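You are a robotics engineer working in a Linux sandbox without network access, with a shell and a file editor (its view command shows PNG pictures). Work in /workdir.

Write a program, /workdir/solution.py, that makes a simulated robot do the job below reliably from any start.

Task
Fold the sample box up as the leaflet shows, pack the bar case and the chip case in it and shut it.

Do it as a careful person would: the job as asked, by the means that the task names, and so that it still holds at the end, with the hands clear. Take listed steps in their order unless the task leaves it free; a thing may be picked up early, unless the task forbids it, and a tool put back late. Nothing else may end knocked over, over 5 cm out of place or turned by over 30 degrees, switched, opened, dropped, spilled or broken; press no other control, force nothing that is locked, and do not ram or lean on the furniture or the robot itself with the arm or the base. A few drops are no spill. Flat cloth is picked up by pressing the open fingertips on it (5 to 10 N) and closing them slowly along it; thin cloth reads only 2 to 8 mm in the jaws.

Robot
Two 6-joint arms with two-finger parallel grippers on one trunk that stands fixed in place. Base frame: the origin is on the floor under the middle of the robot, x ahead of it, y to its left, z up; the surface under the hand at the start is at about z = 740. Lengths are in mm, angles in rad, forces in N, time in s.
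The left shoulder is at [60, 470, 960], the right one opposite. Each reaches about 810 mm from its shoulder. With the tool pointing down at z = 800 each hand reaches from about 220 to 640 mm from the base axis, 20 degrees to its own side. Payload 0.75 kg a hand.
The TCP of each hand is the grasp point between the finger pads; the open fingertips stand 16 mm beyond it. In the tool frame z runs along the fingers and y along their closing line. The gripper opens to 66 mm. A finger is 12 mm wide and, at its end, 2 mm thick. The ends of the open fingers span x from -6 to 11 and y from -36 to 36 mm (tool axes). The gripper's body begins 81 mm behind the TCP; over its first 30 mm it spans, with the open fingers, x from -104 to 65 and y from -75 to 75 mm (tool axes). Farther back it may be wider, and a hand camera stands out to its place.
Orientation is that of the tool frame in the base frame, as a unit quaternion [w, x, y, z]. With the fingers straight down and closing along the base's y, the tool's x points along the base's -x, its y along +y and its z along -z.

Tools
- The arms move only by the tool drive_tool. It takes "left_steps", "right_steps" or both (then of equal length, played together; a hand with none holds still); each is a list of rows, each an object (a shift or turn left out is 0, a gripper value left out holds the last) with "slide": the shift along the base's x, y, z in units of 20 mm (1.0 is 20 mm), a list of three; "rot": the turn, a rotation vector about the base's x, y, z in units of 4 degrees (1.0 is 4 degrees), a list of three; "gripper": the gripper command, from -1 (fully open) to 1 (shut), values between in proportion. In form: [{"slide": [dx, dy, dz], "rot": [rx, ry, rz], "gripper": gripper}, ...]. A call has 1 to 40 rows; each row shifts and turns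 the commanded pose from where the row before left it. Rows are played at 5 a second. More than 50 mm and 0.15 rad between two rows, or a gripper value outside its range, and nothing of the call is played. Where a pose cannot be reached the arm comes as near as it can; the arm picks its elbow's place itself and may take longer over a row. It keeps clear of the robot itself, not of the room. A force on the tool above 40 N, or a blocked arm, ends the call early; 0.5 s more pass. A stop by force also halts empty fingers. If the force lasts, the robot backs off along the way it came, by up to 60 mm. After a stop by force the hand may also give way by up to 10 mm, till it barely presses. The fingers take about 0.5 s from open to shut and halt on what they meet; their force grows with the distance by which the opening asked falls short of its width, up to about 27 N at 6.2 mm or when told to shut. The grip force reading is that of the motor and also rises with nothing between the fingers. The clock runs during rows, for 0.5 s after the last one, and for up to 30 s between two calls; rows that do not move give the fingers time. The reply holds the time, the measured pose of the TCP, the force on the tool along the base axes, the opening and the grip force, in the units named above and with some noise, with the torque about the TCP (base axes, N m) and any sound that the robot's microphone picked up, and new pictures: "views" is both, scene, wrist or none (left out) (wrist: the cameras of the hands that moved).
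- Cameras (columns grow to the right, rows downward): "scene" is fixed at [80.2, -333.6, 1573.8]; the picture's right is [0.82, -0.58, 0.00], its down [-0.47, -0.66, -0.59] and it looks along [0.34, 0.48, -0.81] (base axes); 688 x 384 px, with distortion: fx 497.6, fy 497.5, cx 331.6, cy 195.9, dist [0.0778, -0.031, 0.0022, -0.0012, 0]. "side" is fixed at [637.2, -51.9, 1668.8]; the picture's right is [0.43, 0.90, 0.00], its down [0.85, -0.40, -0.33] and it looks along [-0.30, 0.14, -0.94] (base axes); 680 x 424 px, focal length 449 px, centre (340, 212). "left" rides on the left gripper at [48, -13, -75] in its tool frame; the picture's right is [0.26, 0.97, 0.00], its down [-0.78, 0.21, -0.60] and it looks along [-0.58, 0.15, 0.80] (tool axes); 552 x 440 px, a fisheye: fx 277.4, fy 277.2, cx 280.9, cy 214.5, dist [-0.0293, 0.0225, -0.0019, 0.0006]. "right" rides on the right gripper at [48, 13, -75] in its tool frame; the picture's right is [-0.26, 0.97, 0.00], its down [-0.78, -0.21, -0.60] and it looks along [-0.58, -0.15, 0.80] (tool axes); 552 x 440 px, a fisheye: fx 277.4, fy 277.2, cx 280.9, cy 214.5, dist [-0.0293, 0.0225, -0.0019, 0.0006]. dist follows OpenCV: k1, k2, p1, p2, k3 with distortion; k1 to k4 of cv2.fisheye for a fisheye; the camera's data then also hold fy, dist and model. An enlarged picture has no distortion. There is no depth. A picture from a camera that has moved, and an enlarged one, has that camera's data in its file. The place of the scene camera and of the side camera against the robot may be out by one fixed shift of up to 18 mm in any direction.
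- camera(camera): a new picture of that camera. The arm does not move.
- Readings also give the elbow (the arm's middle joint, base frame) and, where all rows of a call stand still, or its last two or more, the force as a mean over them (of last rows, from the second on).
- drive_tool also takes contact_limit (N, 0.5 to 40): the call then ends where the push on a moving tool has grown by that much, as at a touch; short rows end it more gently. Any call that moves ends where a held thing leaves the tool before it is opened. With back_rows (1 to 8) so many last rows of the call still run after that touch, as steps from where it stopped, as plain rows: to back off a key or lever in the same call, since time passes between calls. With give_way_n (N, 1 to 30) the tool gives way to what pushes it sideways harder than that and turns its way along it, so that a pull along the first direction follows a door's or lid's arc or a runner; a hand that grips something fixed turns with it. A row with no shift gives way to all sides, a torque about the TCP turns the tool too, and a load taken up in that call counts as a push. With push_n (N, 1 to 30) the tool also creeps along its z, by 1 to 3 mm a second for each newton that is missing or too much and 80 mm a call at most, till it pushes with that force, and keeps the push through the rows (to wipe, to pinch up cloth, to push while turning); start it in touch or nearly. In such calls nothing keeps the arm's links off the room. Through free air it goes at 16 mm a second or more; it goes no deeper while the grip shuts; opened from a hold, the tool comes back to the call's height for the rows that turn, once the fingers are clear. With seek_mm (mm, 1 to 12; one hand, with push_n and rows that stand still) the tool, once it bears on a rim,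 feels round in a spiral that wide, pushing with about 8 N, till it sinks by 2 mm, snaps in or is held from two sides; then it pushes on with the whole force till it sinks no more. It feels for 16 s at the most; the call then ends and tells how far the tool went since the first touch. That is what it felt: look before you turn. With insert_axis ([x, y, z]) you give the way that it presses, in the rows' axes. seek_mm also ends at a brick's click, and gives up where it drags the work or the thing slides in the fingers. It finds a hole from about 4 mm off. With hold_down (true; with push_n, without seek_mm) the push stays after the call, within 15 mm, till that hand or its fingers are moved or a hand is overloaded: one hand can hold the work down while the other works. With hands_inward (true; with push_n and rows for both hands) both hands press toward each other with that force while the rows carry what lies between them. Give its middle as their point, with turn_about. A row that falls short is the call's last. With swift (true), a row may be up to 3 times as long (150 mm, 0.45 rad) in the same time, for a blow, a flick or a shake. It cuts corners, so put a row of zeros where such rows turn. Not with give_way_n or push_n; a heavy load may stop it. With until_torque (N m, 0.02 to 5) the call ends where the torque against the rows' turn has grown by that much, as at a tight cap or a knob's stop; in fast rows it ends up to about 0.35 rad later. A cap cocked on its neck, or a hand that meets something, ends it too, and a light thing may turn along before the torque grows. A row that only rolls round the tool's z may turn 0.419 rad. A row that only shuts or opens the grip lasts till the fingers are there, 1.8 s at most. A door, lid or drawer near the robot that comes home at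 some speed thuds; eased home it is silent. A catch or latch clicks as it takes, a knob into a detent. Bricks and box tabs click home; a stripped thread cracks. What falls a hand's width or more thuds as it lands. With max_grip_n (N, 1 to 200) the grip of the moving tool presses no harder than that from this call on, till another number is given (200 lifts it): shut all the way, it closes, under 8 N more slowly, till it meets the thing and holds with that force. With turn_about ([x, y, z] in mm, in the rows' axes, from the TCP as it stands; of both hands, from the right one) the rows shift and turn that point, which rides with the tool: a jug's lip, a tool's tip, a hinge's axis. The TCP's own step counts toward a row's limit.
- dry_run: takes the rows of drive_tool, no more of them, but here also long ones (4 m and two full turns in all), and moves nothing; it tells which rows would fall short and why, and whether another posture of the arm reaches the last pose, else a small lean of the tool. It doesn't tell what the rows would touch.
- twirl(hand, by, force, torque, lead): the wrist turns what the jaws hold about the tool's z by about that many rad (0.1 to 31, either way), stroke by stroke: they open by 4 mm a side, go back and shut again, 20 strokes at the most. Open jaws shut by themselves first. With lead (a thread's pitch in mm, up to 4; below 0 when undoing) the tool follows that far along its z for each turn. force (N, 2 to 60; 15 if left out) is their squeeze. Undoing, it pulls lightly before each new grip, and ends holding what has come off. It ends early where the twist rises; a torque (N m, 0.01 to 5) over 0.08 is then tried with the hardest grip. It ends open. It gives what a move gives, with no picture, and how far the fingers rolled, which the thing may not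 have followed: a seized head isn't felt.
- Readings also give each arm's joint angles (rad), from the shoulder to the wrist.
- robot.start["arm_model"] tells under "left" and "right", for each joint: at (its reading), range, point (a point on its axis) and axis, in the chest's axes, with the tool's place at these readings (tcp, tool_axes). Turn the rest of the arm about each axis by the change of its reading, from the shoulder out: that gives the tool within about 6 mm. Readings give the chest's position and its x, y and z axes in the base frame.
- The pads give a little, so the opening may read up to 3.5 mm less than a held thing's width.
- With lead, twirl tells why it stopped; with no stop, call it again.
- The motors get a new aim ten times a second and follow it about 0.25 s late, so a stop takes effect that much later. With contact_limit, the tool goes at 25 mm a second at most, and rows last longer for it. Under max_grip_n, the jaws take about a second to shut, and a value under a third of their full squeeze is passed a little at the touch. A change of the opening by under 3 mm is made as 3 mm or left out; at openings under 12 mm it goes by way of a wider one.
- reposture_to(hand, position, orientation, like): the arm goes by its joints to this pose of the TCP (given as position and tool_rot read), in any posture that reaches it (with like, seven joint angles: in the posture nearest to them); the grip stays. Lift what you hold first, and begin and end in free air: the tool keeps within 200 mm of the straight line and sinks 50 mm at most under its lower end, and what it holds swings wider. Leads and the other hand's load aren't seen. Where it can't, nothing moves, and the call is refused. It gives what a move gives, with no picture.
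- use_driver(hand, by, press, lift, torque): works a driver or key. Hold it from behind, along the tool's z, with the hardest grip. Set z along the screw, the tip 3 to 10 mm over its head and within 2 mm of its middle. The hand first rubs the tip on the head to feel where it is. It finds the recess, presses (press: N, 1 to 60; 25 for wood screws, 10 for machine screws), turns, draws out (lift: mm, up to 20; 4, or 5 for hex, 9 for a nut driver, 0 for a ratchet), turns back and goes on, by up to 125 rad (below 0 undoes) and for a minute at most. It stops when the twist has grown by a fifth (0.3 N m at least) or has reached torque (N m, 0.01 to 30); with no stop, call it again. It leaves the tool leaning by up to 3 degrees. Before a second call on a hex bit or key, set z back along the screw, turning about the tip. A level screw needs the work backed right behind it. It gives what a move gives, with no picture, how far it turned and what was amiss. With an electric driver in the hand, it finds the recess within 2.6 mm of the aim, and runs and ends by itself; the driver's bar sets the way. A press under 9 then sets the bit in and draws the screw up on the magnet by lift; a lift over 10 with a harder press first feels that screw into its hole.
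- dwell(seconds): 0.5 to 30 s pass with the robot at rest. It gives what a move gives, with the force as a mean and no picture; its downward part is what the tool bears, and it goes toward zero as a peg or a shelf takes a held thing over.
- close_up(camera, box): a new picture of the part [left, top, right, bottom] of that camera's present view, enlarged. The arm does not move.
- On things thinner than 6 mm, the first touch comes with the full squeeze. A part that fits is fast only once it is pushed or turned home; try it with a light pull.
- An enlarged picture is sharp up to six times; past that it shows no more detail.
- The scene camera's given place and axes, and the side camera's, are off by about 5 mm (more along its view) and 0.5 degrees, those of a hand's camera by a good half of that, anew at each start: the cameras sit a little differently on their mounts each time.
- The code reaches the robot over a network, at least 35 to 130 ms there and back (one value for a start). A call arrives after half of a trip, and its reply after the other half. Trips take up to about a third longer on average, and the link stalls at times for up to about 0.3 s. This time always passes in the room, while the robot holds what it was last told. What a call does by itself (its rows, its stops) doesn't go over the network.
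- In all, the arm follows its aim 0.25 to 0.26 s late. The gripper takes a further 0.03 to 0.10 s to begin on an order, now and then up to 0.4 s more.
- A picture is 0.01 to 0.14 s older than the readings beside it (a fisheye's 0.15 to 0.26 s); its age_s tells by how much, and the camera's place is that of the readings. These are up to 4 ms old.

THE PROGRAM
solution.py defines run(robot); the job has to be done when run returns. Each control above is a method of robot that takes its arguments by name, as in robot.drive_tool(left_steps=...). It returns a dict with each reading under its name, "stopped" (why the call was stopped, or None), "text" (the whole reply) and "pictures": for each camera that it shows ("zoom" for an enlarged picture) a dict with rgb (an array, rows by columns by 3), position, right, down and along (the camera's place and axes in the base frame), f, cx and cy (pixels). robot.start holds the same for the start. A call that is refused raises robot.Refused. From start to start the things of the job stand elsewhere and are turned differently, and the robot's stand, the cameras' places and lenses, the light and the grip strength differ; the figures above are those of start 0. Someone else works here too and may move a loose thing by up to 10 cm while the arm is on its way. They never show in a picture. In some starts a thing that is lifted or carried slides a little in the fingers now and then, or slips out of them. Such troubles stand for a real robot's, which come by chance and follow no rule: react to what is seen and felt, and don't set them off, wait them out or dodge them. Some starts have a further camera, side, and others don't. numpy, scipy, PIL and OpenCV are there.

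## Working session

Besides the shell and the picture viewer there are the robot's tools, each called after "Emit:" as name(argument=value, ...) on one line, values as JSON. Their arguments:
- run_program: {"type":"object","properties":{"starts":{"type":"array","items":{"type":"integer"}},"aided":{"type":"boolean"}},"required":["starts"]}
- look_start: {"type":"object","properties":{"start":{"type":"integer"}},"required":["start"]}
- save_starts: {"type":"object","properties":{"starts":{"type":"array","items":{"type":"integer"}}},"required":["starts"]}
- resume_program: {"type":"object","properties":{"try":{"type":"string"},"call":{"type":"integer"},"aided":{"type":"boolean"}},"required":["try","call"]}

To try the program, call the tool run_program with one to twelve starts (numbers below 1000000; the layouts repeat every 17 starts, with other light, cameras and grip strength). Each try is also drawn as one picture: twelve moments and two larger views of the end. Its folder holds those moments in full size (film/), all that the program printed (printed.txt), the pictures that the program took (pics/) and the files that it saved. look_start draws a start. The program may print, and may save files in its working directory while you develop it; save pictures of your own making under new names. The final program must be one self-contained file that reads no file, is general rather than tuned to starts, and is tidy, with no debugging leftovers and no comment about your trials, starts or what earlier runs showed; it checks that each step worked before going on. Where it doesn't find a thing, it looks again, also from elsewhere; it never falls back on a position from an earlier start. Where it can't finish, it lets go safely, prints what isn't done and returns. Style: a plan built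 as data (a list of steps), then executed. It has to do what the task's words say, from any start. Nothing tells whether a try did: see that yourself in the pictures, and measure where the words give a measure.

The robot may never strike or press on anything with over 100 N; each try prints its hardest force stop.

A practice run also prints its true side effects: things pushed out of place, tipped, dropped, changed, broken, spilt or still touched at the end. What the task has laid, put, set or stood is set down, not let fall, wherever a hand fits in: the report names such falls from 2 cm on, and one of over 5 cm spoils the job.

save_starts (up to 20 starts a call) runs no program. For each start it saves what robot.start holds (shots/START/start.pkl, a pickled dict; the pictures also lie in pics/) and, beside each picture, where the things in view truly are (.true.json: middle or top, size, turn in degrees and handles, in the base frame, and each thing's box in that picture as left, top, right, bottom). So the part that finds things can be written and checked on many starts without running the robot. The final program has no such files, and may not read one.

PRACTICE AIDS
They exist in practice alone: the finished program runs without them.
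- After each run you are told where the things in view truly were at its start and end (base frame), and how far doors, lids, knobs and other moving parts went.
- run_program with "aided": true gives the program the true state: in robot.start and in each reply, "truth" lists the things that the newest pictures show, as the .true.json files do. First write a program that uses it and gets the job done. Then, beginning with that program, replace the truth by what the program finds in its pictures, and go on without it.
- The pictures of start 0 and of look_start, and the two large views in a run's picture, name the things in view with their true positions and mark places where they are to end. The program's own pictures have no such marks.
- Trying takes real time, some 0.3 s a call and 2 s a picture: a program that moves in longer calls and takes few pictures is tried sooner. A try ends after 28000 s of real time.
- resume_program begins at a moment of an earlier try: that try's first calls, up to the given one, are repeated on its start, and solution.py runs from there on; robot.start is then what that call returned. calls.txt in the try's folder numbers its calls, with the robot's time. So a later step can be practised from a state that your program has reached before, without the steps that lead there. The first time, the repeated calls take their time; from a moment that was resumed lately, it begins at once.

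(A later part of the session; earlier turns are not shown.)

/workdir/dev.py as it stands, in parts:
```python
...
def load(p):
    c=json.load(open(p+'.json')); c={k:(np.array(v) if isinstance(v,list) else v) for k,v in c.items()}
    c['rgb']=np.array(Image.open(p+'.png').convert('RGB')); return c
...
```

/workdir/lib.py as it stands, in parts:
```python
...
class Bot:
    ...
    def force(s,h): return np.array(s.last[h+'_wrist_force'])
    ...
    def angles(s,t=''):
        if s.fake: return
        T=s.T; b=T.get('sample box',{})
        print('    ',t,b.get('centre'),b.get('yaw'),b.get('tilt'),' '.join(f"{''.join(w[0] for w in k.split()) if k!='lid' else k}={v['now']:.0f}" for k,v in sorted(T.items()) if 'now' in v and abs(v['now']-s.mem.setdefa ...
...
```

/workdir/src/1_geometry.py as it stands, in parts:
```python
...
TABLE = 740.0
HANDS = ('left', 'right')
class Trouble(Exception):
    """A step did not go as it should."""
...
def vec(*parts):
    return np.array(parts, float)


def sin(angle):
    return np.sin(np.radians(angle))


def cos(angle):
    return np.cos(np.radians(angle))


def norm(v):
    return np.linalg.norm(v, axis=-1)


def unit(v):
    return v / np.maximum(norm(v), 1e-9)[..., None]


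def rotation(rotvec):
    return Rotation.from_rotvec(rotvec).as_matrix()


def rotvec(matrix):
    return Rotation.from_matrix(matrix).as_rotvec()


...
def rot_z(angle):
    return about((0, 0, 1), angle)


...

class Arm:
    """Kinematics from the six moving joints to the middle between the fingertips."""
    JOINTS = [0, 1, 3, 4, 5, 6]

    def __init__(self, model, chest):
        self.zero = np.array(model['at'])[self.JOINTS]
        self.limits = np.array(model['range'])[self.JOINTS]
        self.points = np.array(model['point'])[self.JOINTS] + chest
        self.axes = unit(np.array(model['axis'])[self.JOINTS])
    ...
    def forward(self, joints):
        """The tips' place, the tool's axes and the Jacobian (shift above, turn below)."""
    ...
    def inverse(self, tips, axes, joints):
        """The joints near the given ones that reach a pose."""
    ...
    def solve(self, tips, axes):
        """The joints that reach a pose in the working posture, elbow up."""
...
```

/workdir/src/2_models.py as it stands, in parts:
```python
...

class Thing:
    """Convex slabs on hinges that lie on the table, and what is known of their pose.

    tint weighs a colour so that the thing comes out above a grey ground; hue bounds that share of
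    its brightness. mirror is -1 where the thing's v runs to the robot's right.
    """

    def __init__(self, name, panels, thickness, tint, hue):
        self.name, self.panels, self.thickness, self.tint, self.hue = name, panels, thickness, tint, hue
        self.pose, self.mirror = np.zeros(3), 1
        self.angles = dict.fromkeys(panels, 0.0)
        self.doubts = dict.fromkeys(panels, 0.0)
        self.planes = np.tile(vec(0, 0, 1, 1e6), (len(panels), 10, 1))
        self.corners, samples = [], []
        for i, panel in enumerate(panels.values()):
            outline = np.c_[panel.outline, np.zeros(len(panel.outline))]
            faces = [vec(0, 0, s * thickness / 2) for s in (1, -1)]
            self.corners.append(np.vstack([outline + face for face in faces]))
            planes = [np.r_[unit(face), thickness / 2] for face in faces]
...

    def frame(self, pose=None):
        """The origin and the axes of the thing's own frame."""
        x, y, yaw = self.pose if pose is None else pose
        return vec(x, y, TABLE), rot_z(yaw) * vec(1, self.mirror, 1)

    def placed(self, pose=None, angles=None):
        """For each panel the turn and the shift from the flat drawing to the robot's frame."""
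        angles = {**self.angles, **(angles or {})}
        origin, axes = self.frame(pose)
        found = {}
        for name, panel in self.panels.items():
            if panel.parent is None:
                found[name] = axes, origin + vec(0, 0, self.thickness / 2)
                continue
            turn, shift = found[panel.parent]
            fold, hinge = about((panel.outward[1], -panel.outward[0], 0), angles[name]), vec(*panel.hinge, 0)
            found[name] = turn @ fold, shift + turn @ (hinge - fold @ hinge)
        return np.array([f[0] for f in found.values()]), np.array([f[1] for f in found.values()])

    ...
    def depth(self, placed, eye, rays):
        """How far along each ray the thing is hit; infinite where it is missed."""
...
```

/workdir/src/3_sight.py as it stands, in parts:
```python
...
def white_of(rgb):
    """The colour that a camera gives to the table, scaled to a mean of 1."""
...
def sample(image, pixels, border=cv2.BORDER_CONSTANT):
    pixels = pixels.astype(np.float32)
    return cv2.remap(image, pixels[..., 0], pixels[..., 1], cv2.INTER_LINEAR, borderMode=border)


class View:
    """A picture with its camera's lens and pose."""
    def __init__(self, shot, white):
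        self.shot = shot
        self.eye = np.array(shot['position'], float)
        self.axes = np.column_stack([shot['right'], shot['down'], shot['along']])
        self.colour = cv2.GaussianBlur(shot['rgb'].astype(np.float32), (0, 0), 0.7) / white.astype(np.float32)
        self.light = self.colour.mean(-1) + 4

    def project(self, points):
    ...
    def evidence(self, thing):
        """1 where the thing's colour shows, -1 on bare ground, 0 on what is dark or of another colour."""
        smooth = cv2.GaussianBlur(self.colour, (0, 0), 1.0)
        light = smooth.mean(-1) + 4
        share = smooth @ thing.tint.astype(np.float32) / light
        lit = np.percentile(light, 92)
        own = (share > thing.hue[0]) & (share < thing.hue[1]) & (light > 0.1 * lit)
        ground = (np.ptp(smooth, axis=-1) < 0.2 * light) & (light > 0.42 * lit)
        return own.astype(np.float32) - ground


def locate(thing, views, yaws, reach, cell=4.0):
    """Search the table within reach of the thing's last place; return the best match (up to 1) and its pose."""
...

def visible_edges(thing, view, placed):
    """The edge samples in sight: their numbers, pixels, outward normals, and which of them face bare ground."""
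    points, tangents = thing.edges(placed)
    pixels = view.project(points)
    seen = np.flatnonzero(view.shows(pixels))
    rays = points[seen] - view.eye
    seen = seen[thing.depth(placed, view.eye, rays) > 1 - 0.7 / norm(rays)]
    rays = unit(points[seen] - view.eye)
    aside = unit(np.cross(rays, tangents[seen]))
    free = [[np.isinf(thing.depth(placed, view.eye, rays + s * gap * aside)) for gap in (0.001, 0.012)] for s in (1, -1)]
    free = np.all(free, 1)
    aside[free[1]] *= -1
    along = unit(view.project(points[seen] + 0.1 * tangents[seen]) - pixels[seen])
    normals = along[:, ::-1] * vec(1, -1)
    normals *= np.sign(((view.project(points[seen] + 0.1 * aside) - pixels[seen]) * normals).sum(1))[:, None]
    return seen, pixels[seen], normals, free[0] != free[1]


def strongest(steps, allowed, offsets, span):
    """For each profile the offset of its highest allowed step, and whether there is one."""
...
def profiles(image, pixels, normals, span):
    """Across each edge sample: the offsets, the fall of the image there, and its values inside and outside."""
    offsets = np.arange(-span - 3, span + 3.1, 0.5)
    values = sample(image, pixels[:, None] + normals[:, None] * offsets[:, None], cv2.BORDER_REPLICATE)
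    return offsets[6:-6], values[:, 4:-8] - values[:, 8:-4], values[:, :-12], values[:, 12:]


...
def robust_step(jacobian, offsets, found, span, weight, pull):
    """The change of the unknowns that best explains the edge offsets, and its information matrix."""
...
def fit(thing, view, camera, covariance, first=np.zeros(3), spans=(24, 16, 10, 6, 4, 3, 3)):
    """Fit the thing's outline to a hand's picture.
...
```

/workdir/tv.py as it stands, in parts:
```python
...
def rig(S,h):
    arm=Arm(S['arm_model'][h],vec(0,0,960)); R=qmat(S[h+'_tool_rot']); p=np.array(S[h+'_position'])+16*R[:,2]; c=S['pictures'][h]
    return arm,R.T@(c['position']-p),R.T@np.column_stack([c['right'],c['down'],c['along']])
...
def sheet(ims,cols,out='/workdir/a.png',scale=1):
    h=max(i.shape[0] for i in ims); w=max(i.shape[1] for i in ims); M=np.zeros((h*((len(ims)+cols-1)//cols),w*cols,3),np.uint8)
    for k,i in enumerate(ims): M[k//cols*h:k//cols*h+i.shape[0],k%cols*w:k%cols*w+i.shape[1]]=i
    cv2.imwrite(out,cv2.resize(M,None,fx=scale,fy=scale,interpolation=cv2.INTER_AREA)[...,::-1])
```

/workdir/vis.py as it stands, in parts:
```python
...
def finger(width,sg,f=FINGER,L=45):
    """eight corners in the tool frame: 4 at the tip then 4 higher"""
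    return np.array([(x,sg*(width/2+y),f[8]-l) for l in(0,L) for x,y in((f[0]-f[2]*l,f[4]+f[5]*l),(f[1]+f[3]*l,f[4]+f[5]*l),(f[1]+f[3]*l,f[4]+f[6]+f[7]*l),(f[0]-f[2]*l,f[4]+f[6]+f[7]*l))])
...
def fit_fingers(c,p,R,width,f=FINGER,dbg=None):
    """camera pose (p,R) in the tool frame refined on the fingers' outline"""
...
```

View /workdir/a.png

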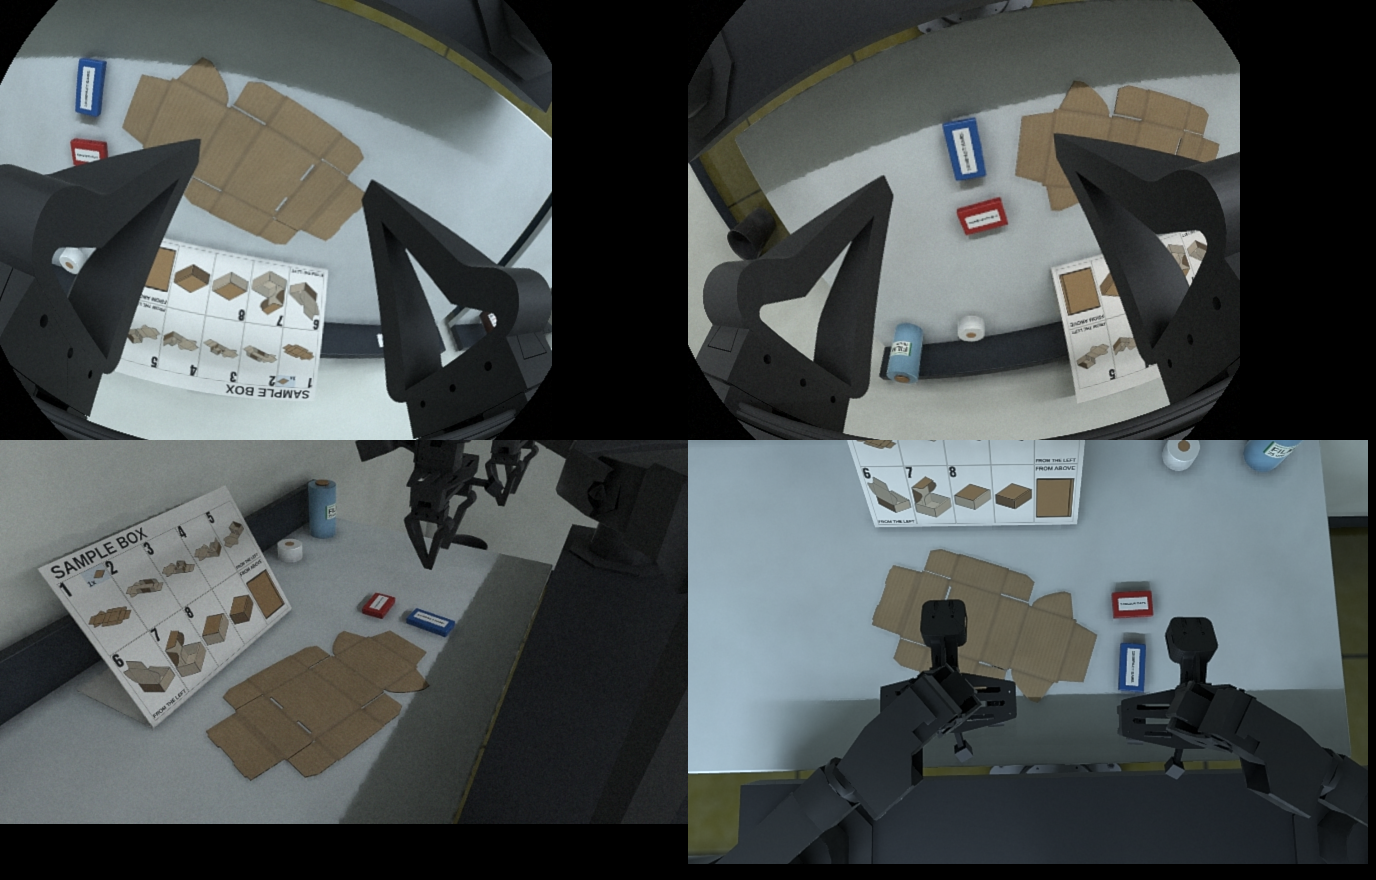

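```bash
cd /workdir && cat > t.py <<'EOF'
from tv import *
ims=[]
for s in range(17):
    S=pickle.load(open(f'shots/{s}/start.pkl','rb')); P=S['pictures']
    X,Y=np.meshgrid(np.arange(720,120,-3.),np.arange(50,-640,-3.),indexing='ij'); G=np.dstack([X,Y,X*0+740])
    acc=np.zeros(G.shape,np.float32)
    for n in P:
        v=View(P[n],white_of(P[n]['rgb'])); im=sample(v.colour,v.project(G))/np.percentile(v.light,92)*220
        if n in('right','side','scene'): acc=np.where((im.mean(-1)>acc.mean(-1)+60)[...,None],im,acc)
    im=np.clip(acc,0,255).astype(np.uint8).copy()
    for x,y in((285,-350),(455,-350)): cv2.rectangle(im,(int((50-y-48)/3),int((720-x-26)/3)),(int((50-y+48)/3),int((720-x+26)/3)),(0,200,0))
    cv2.putText(im,str(s),(2,14),0,.5,(255,255,0)); ims.append(im)
sheet(ims,6)
EOF
python3 t.py
```

```text
(no output)
```

View /workdir/a.png

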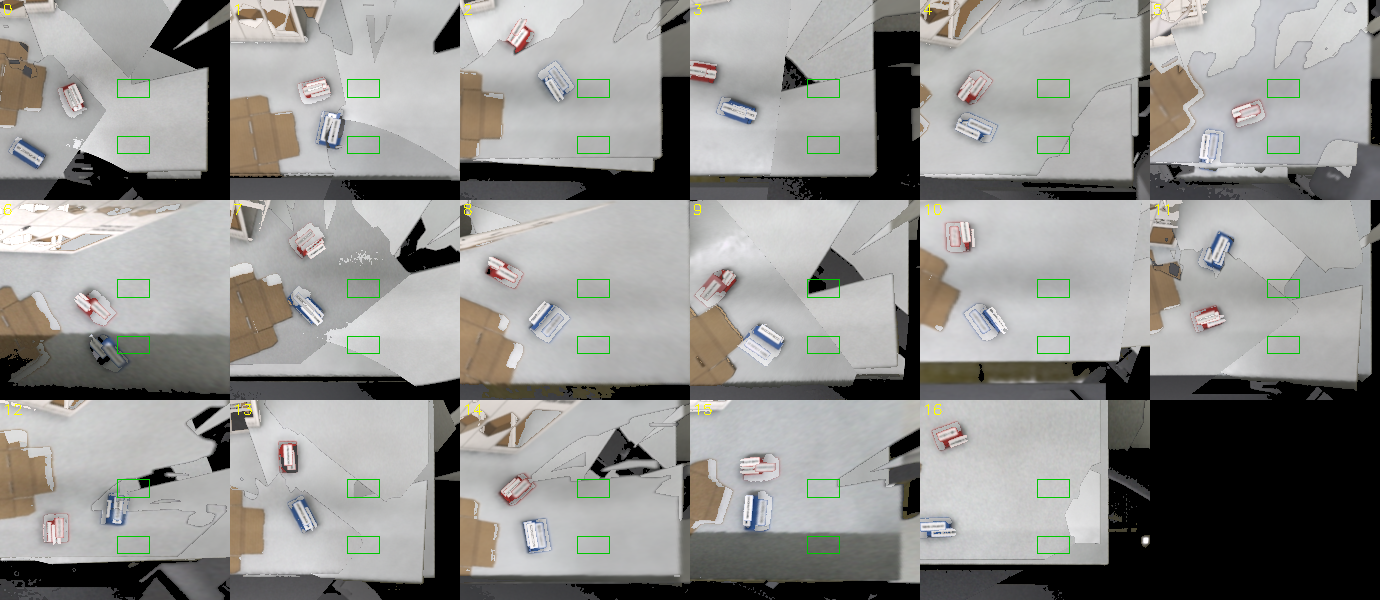

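```bash
cd /workdir && python3 - <<'EOF'
import re
# ---- models: Frame and Pose
s=open('src/2_models.py').read()
s=s.replace('''class Thing:
    """Convex slabs on hinges that lie on the table, and what is known of their pose.

    tint weighs a colour so that the thing comes out above a grey ground; hue bounds that share of
    its brightness. mirror is -1 where the thing's v runs to the robot's right.
    """

    def __init__(self, name, panels, thickness, tint, hue):
        self.name, self.panels, self.thickness, self.tint, self.hue = name, panels, thickness, tint, hue
        self.pose, self.mirror = np.zeros(3), 1
''','''class Thing(Frame):
    """Convex slabs on hinges that lie on the table, and what is known of their pose.

    tint weighs a colour so that the thing comes out above a grey ground; hue bounds that share of
    its brightness. doubts tell by how much each crease may differ from its angle.
    """

    def __init__(self, name, panels, thickness, tint, hue):
        super().__init__(vec(400, 0, 0))
        self.name, self.panels, self.thickness, self.tint, self.hue = name, panels, thickness, tint, hue
''')
s=s.replace('''    def frame(self, pose=None):
        """The origin and the axes of the thing's own frame."""
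        x, y, yaw = self.pose if pose is None else pose
        return vec(x, y, TABLE), rot_z(yaw) * vec(1, self.mirror, 1)

''','')
s=s.replace("origin, axes = self.frame(pose)","origin, axes = self.in_room(pose)")
open('src/2_models.py','w').write(s)
s=open('src/1_geometry.py').read()
s=s.replace('''class Arm:''','''class Frame:
    """A place on the table: its pose is x, y and yaw; mirror is -1 where its second axis is turned over."""

    def __init__(self, pose=(0, 0, 0), mirror=1):
        self.pose, self.mirror = vec(*pose), mirror

    def in_room(self, pose=None):
        """The frame's origin and axes."""
        x, y, yaw = self.pose if pose is None else pose
        return vec(x, y, TABLE), rot_z(yaw) * vec(1, self.mirror, 1)

    def at(self, point, axes, opening=None, finger=None):
        """The pose that brings the grip to a point, or else the fingertip that lies in the direction finger."""
        tips = vec(*point) - 3 * axes[:, 0]
        if finger is not None:
            tips -= opening / 2 * axes[:, 1] * np.sign(axes[:, 1] @ finger)
        return Pose(self, tips, axes, opening)


class Pose(namedtuple('Pose', 'frame tips axes opening')):
    """The middle between the fingertips and the tool's axes in a frame; an opening of None keeps the jaws."""

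    def shifted(self, *shift):
        return self._replace(tips=self.tips + shift)

    def opened(self, opening):
        return self._replace(opening=opening)

    def in_room(self):
        origin, axes = self.frame.in_room()
        return origin + axes @ self.tips, axes @ self.axes * vec(1, self.frame.mirror, 1)


class Arm:''')
open('src/1_geometry.py','w').write(s)
s=open('src/3_sight.py').read()
s=s.replace('''        return own.astype(np.float32) - ground

''','''        own = own.astype(np.uint8)
        cv2.drawContours(own, cv2.findContours(own, cv2.RETR_EXTERNAL, cv2.CHAIN_APPROX_SIMPLE)[0], -1, 1, cv2.FILLED)
        return np.where(own, 1, -1 * ground).astype(np.float32)

''')
s=s.replace('''def visible_edges(''','''def scan(thing, view, crease):
    """The angle of a crease at which the thing best covers its colour; a hidden crease keeps its angle."""
    across, down = np.meshgrid(np.arange(-1.2, 1.2, 0.025), np.arange(-0.9, 0.9, 0.025))
    rays = np.dstack([np.sin(across) * np.cos(down), np.sin(down), np.cos(across) * np.cos(down)]).reshape(-1, 3)
    rays = rays @ view.axes.T
    evidence = sample(view.evidence(thing), view.project(view.eye + rays)[None])[0]
    rays, evidence = rays[evidence != 0], evidence[evidence != 0]
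    expected = thing.angles[crease]

    def score(angle):
        covered = np.isfinite(thing.depth(thing.placed(angles={crease: angle}), view.eye, rays))
        return evidence[covered].sum() - 0.3 * abs(angle - expected)

    return max([expected, *range(0, 130, 5)], key=score)


def visible_edges(''')
s+='''def finger_outline(opening, eye):
    """Points on both fingers' outlines as seen from eye, with the edges' directions and outward normals."""
    samples = []
    for s in (1, -1):
        corners = np.array([(x, s * (opening / 2 + y), -up) for up in (0, 45)
                            for low, high, inner, outer in [vec(-1.82, 8.02, 0.05, 1.9) + up * vec(-0.345, 0.208, 0.092, 0.407)]
                            for x, y in ((low, inner), (high, inner), (high, outer), (low, outer))])
        faces = [unit(np.cross(corners[(i + 1) % 4] - corners[i], corners[i + 4] - corners[i])) for i in range(4)]
        faces = [face * np.sign(face @ (corners[i] - corners.mean(0))) for i, face in enumerate(faces)]
        edges = [(i, i + 4, faces[i - 1], faces[i], np.linspace(0.05, 1, 20)) for i in range(4)]
        edges += [(i, i + 1, faces[i], vec(0, 0, 1), np.linspace(0.15, 0.85, 8)) for i in (0, 2)]
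        for a, b, face, other, shares in edges:
            if (face @ (eye - corners[a])) * (other @ (eye - corners[a])) < 0:
                run = corners[b] - corners[a]
                samples += [(corners[a] + share * run, unit(run), face + other) for share in shares]
    return np.moveaxis(np.array(samples), 1, 0)


def fit_seat(view, eye, axes, opening):
    """Where a hand's camera truly sits in the fingertips' frame, from the dark fingers in its picture."""
    points, tangents, outward = finger_outline(opening, eye)
    weight = np.diag(1 / vec(3, 3, 3, 0.005, 0.005, 0.005) ** 2)

    def project(unknowns, points):
        view.eye, view.axes = eye + unknowns[:3], rotation(unknowns[3:]) @ axes
        return view.project(points)

    unknowns = np.zeros(6)
    for span in (18, 12, 6, 3, 2):
        pixels = project(unknowns, points)
        normals = unit(view.project(points + 0.1 * tangents) - pixels)[:, ::-1] * vec(1, -1)
        normals *= np.sign(((view.project(points + 0.1 * outward) - pixels) * normals).sum(1))[:, None]
        offsets, steps, inside, outside = profiles(-view.light, pixels, normals, span)
        offsets, found = strongest(steps, (outside < 1.7 * inside) & (steps > 8), offsets, span)
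        jacobian = np.column_stack([((project(unknowns + nudge, points) - pixels) * normals).sum(1) / nudge.sum()
                                    for nudge in np.diag([0.05] * 3 + [5e-4] * 3)])
        unknowns += robust_step(jacobian, offsets, found, span, weight, -weight @ unknowns)[0]
    return unknowns


'''
open('src/3_sight.py','w').write(s)
EOF
cat > src/4_moving.py <<'EOF'
# ---------------------------------------------------------------- moving

ROOM = Frame()
ROW = 0.2


def row_between(start, end):
    """The row that takes the commanded pose of the fingertips toward an end, and the pose that it reaches."""
    grasp = [tips - 16 * axes[:, 2] for tips, axes in (start, end)]
    shift, turn = grasp[1] - grasp[0], rotvec(end[1] @ start[1].T)
    share = 1 / max(1, norm(shift) / 48, norm(turn) / 0.145)
    axes = rotation(share * turn) @ start[1]
    row = {'slide': (share * shift / 20).tolist(), 'rot': (np.degrees(share * turn) / 4).tolist()}
    return row, (grasp[0] + share * shift + 16 * axes[:, 2], axes)


class Hand:
    """One arm, and the commands that bring its fingertips to a pose in spite of its soft joints."""
    LAG = vec(2.6, 18.8, 8, 2.6, 3.4, 3.3) / 1000           # rad by which friction holds a joint back
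    STIFFNESS = vec(150, 300, 230, 70, 50, 15) * 1000       # N mm per rad
    SAG = vec(0, 35, -10, 0, 3, 0) / 1000                   # rad, and below per mm of the hand's lever
    SAG_BY_LEVER = vec(0, -80, -10, 50, 160, 0) / 1e6

    def __init__(self, rig, side):
        self.rig, self.side = rig, side
        self.arm = Arm(rig.reply['arm_model'][side], vec(*rig.reply['chest position']))
        self.own = Frame(mirror=1 if side == 'left' else -1)
        self.errors, self.sense, self.trim = np.zeros((3, 6))
        self.carrying = False
        self.halt()

    def halt(self):
        """Take the pose that is read as the one that is commanded, as the robot does at a stop."""
        self.sent, self.aimed = self.read(), self.joints()

    def read(self):
        w, *xyz = self.rig.reply[f'{self.side}_tool_rot']
        axes = Rotation.from_quat([*xyz, w]).as_matrix()
        return vec(*self.rig.reply[f'{self.side}_position']) + 16 * axes[:, 2], axes

    def joints(self):
        return self.arm.inverse(*self.read(), vec(*self.rig.reply[f'{self.side}_joint angles'])[Arm.JOINTS])

    @property
    def width(self):
        return self.rig.reply[f'{self.side}_width']

    def aim(self):
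        return self.arm.forward(self.aimed + self.errors)[:2]

    def here(self):
        tips, axes = self.aim()
        return Pose(ROOM, tips - vec(0, 0, TABLE), axes, None)

    def miss(self):
        """The shift and the turn from where the hand is to where it is meant to be."""
        (tips, axes), (true_tips, true_axes, _) = self.aim(), self.arm.forward(self.joints() + self.errors)
        return tips - true_tips, rotvec(axes @ true_axes.T)

    def ease(self, pose):
        return self.arm.ease(*pose.in_room())

    def command(self, joints, sense, push):
        """The pose to command for true joints that are reached in a sense while exerting a force."""
        _, axes, jacobian = self.arm.forward(joints)
        lever = -jacobian[2] - np.cross(jacobian[3:].T, -110 * axes[:, 2])[:, 2]
        give = self.SAG + self.SAG_BY_LEVER * lever + self.LAG * sense + jacobian[:3].T @ push / self.STIFFNESS
        tips, axes, _ = self.arm.forward(joints - self.errors + give)
        return tips + self.trim[:3], rotation(self.trim[3:]) @ axes

    def work(self, *poses, speed=120, spin=32, push=(0, 0, 0), rest=0):
        """Pass through poses in straight lines, exerting a force given in their frame, then stand for some rows."""
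        push = poses[0].frame.in_room()[1] @ vec(*push)
        (tips, axes), joints, commands = self.aim(), self.joints() + self.errors, []
        for pose in poses:
            end_tips, end_axes = pose.in_room()
            shift, turn = end_tips - tips, rotvec(end_axes @ axes.T)
            count = int(max(norm(shift) / speed, np.degrees(norm(turn)) / spin) / ROW - 1e-6) + 1
            for share in np.arange(1, count + 1) / count:
                change = self.arm.inverse(tips + share * shift, rotation(share * turn) @ axes, joints) - joints
                joints = joints + change
                sense = self.sense = np.where(np.abs(change) > 4e-4, np.sign(change), self.sense)
                if push.any():
                    strain = self.arm.forward(joints)[2][:3].T @ push / self.STIFFNESS
                    sense = np.where(np.abs(change) > 3e-3, sense, 0.7 * np.clip(2 * strain / self.LAG, -1, 1))
                commands.append((self.command(joints, sense, push), pose.opening))
            tips, axes = end_tips, end_axes
        for row in range(rest):
            commands.append((self.command(joints, 0, push) if push.any() and row >= 2 else commands[-1][0], None))
        self.play(commands)
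        self.aimed = joints - self.errors

    def play(self, commands):
        while commands:
            rows, sent = [], [self.sent]
            for target, opening in commands[:40]:
                row, reached = row_between(sent[-1], target)
                rows.append(row if opening is None else {**row, 'gripper': float(np.clip(1 - opening / 33, -1, 1))})
                sent.append(reached)
            reply = self.rig.call('drive_tool', **{f'{self.side}_steps': rows})
            stop, done = reply['stopped'], len(rows)
            if stop and 'left the tool' in stop and not self.carrying:
                row = re.search(r'row (\d+)', stop)
                done = int(row[1]) if row else done
                self.sent = sent[done]
                self.rig.take_up_commands()
            elif stop:
                for hand in self.rig.hands.values():
                    hand.halt()
                raise Trouble(stop.split(';')[0])
            elif 'out of reach' in reply['text']:
                self.halt()
                raise Trouble(f'the {self.side} hand fell short')
            self.sent, commands = sent[done], commands[done:]

    def go(self, *poses, gain=1.0, **how):
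        """Move through free air, and trim later commands by the miss."""
        self.work(*poses, **how)
        shift, turn = self.miss()
        self.trim += gain * np.r_[np.clip(shift, -8, 8), 0.5 * turn]

    def settle(self):
        for _ in range(3):
            if norm(self.miss()[0]) > 0.8:
                self.go(self.here(), gain=0.6)

    def travel(self, pose, speed=200):
        """Go straight to a pose, turning the tool the way that the joints allow."""
        (start, _), end = self.aim(), pose.in_room()
        first, last = self.aimed + self.errors, self.arm.solve(*end)
        count = int(np.abs(last - first).max() / 0.4) + 1
        way = [Pose(ROOM, start + share * (end[0] - start) - vec(0, 0, TABLE),
                    self.arm.forward(first + share * (last - first))[1], pose.opening)
               for share in np.arange(1, count) / count]
        self.go(*way, pose, speed=speed, rest=1)

    def jaws(self, opening, rest=3):
        self.work(self.here().opened(opening), rest=rest)

    def rise(self, height):
        here = self.here()
        if here.tips[2] < height - 1:
            self.work(here.shifted(0, 0, height - here.tips[2]))

    def back_off(self, distance):
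        here = self.here()
        self.work(here.shifted(*-distance * here.axes[:, 2]), speed=80)


class Rig:
    """The robot, its latest readings and its two hands."""

    def __init__(self, robot):
        self.robot, self.reply, self.clicks = robot, robot.start, 0
        self.hands = {side: Hand(self, side) for side in HANDS}

    def call(self, name, **arguments):
        try:
            reply = getattr(self.robot, name)(**arguments)
        except self.robot.Refused as refusal:
            raise Trouble(f'{name} was refused: {refusal}') from refusal
        if 'left_position' in reply:
            self.reply = reply
        self.clicks += sum(line.count('click') for line in reply['text'].splitlines() if line.startswith('heard'))
        return reply

    def wait(self, seconds):
        self.call('dwell', seconds=seconds)

    def picture(self, camera):
        return self.call('camera', camera=camera)['pictures'][camera]

    def take_up_commands(self):
        """Command again what a harmless stop has reset."""
        self.call('drive_tool', **{f'{side}_steps': [row_between(hand.read(), hand.sent)[0]]
                                   for side, hand in self.hands.items()})


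EOF
cat > src/5_tracking.py <<'EOF'
# ---------------------------------------------------------------- keeping track

class Eye:
    """A hand's camera and its seat in the fingertips' frame."""

    def __init__(self, hand, shot):
        tips, axes = hand.read()
        view = View(shot, np.ones(3))
        self.hand, self.seats = hand, []
        self.told = axes.T @ (view.eye - tips), axes.T @ view.axes
        self.seat = self.told

    def refine(self, view):
        """Improve the seat with one more picture of the open fingers."""
        self.seats.append(fit_seat(View(view.shot, view.white), *self.told, self.hand.width))
        change = np.median(self.seats, 0)
        self.seat = self.told[0] + change[:3], rotation(change[3:]) @ self.told[1]

    def camera(self, shot, errors):
        """The camera's pose at a shot, as a function of a change of the joint errors."""
        view, arm = View(shot, np.ones(3)), self.hand.arm
        axes = Rotation.from_matrix(view.axes @ self.told[1].T).as_matrix()
        joints = arm.inverse(view.eye - axes @ self.told[0], axes, self.hand.joints()) + errors

        def pose(change):
            tips, axes, _ = arm.forward(joints + change)
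            return tips + axes @ self.seat[0], axes @ self.seat[1]

        return pose


class Tracker:
    """The things' poses and the arms' joint errors, kept as one Gaussian that each hand's picture narrows."""
    PASSING = np.diag([0] * 3 + [0.003 ** 2] * 6)       # the part of the joint errors that changes with posture

    def __init__(self, rig, things):
        shots = rig.reply['pictures']
        self.rig, self.things = rig, things
        self.whites = {camera: white_of(shot['rgb']) for camera, shot in shots.items()}
        self.eyes = {side: Eye(hand, shots[side]) for side, hand in rig.hands.items()}
        self.errors = {side: np.zeros(6) for side in HANDS}
        self.slots = {side: np.arange(6) + 6 * i for i, side in enumerate(HANDS)}
        self.slots.update({thing.name: np.arange(3) + 12 + 3 * i for i, thing in enumerate(things)})
        self.covariance = np.diag([0.03 ** 2] * 12 + [1.0] * 3 * len(things))

    def view(self, camera):
        view = View(self.rig.picture(camera), self.whites[camera])
        if camera in self.eyes:
            view.eye, view.axes = self.eyes[camera].camera(view.shot, self.errors[camera])(0)
        return view

    def loosen(self, thing, shift, turn):
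        """Allow for a thing having moved."""
        slot = self.slots[thing.name]
        self.covariance[slot, slot] += vec(shift, shift, turn) ** 2

    def search(self, thing, views, yaws, reach):
        """Look for a thing all over the table; return whether it was found."""
        score, pose = locate(thing, views, yaws, reach)
        if score > 0.15:
            thing.pose = pose
            self.loosen(thing, 30, 8)
        return score > 0.15

    def update(self, thing, side, view, wide=False):
        """Take in a hand's picture of a thing; return how many edge points it bore out, None if it disagrees."""
        chosen = np.r_[self.slots[thing.name], self.slots[side]]
        prior = self.covariance[np.ix_(chosen, chosen)] + self.PASSING
        camera = self.eyes[side].camera(view.shot, self.errors[side])
        first = np.zeros(3)
        if wide:
            view.eye, view.axes = camera(0)
            first = locate(thing, [view], thing.pose[2] + np.arange(-12, 13, 6), 60)[1] - thing.pose
        result = fit(thing, view, camera, prior, first)
        if result.against > 6 + 0.3 * result.found:
            return None
        gain = self.covariance[:, chosen] @ np.linalg.inv(prior)
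        change = gain @ result.change
        self.covariance -= gain @ (prior - result.covariance) @ gain.T
        for other in self.things:
            other.pose = other.pose + change[self.slots[other.name]]
        for name, hand in self.rig.hands.items():
            self.errors[name] = self.errors[name] + change[self.slots[name]]
            hand.errors = hand.errors + change[self.slots[name]]
        self.rig.hands[side].errors = self.errors[side] + result.change[3:] - change[self.slots[side]]
        thing.angles.update(result.angles)
        return result.found


EOF
python3 - <<'EOF'
s=open('/workdir/src/3_sight.py').read()
s=s.replace("        self.shot = shot\n","        self.shot, self.white = shot, white\n")
open('/workdir/src/3_sight.py','w').write(s)
EOF
cat > t.py <<'EOF'
from tv import *
import vis
for s in range(0,17,2):
    S=pickle.load(open(f'shots/{s}/start.pkl','rb'))
    for h in HANDS:
        arm,mp,mR=rig(S,h); c=S['pictures'][h]; v=View(c,white_of(c['rgb']))
        x=fit_seat(v,mp,mR,S[h+'_width']); p,R,n,r=vis.fit_fingers(c,mp+vec(0,0,16),mR,S[h+'_width'])
        print(s,h,x[:3],x[3:]*1000,'|',p-mp-vec(0,0,16),rotvec(R@mR.T)*1000,n,round(r,2))
EOF
python3 t.py
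```

```text
0 left [-2.   1.2  2.2] [-2.1  1.7  0.6] | [-2.   1.2  2.2] [-2.2  1.8  0.6] 95 0.18
0 right [-2.6  0.3  2.6] [-2.2 -1.  -0.6] | [-2.6  0.3  2.7] [-2.  -1.  -0.5] 92 0.29
2 left [ 0.8 -0.8  1. ] [ 4.5  1.9 -5.8] | [ 0.7 -0.8  1. ] [ 4.5  1.8 -5.8] 96 0.18
2 right [ 1.1 -3.4 -3.2] [-1.1 -1.8  3.3] | [ 1.1 -3.4 -3.1] [-1.2 -1.8  3.4] 96 0.15
4 left [-8.6  1.6  6.5] [ 2.  -3.6 -7.8] | [-8.6  1.6  6.5] [ 2.1 -3.5 -7.7] 93 0.19
4 right [-0.7  0.8  0.6] [-2.  -0.9 -0.9] | [-0.8  0.8  0.6] [-1.9 -0.7 -0.8] 96 0.19
6 left [ 0.6  0.5 -4.7] [ 2.2  3.4 -4.8] | [ 0.6  0.5 -4.7] [ 2.1  3.1 -4.9] 95 0.17
6 right [2.8 0.1 4.2] [-1.5  0.3 -1.5] | [2.8 0.1 4.2] [-1.4  0.2 -1.3] 95 0.14
8 left [1.6 0.6 0.9] [-2.  -2.1 -0. ] | [1.6 0.6 0.9] [-1.9 -2.1  0. ] 96 0.17
8 right [-2.  -2.9  4.9] [-1.8 -0.1 -0.7] | [-2.  -2.9  4.9] [-1.9 -0.2 -0.8] 92 0.14
10 left [ 4.9 -1.1 -6.4] [-0.9 -1.1 -1.8] | [ 4.9 -1.1 -6.3] [-0.9 -0.8 -1.8] 96 0.16
10 right [-0.1 -2.2  2. ] [-2.4 -0.9  1.3] | [-0.2 -2.2  2. ] [-2.1 -0.7  1.5] 96 0.18
12 left [ 0.3 -0.3 -1.5] [ 0.3  3.4 -2.5] | [ 0.3 -0.3 -1.4] [ 0.5  3.2 -2.4] 96 0.19
12 right [-4.2 -1.6  7.3] [-1.9 -2.3  0.9] | [-4.2 -1.6  7.3] [-1.9 -2.3  0.8] 94 0.18
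14 left [ 1.  -1.6 -0.4] [-0.5  0.5  0.8] | [ 0.9 -1.6 -0.4] [-0.6  0.6  0.8] 95 0.14
14 right [1.8 1.8 0.4] [-3.   2.4  3.6] | [1.8 1.8 0.5] [-3.   2.4  3.5] 96 0.16
16 left [0.6 1.9 1.5] [ 0.4  3.  -3.2] | [0.6 1.9 1.5] [ 0.5  2.8 -3.2] 94 0.19
16 right [ 3.4  0.7 -3.5] [ 1.2  1.2 -2.6] | [ 3.4  0.8 -3.4] [ 0.6  1.  -1.9] 46 0.21
```

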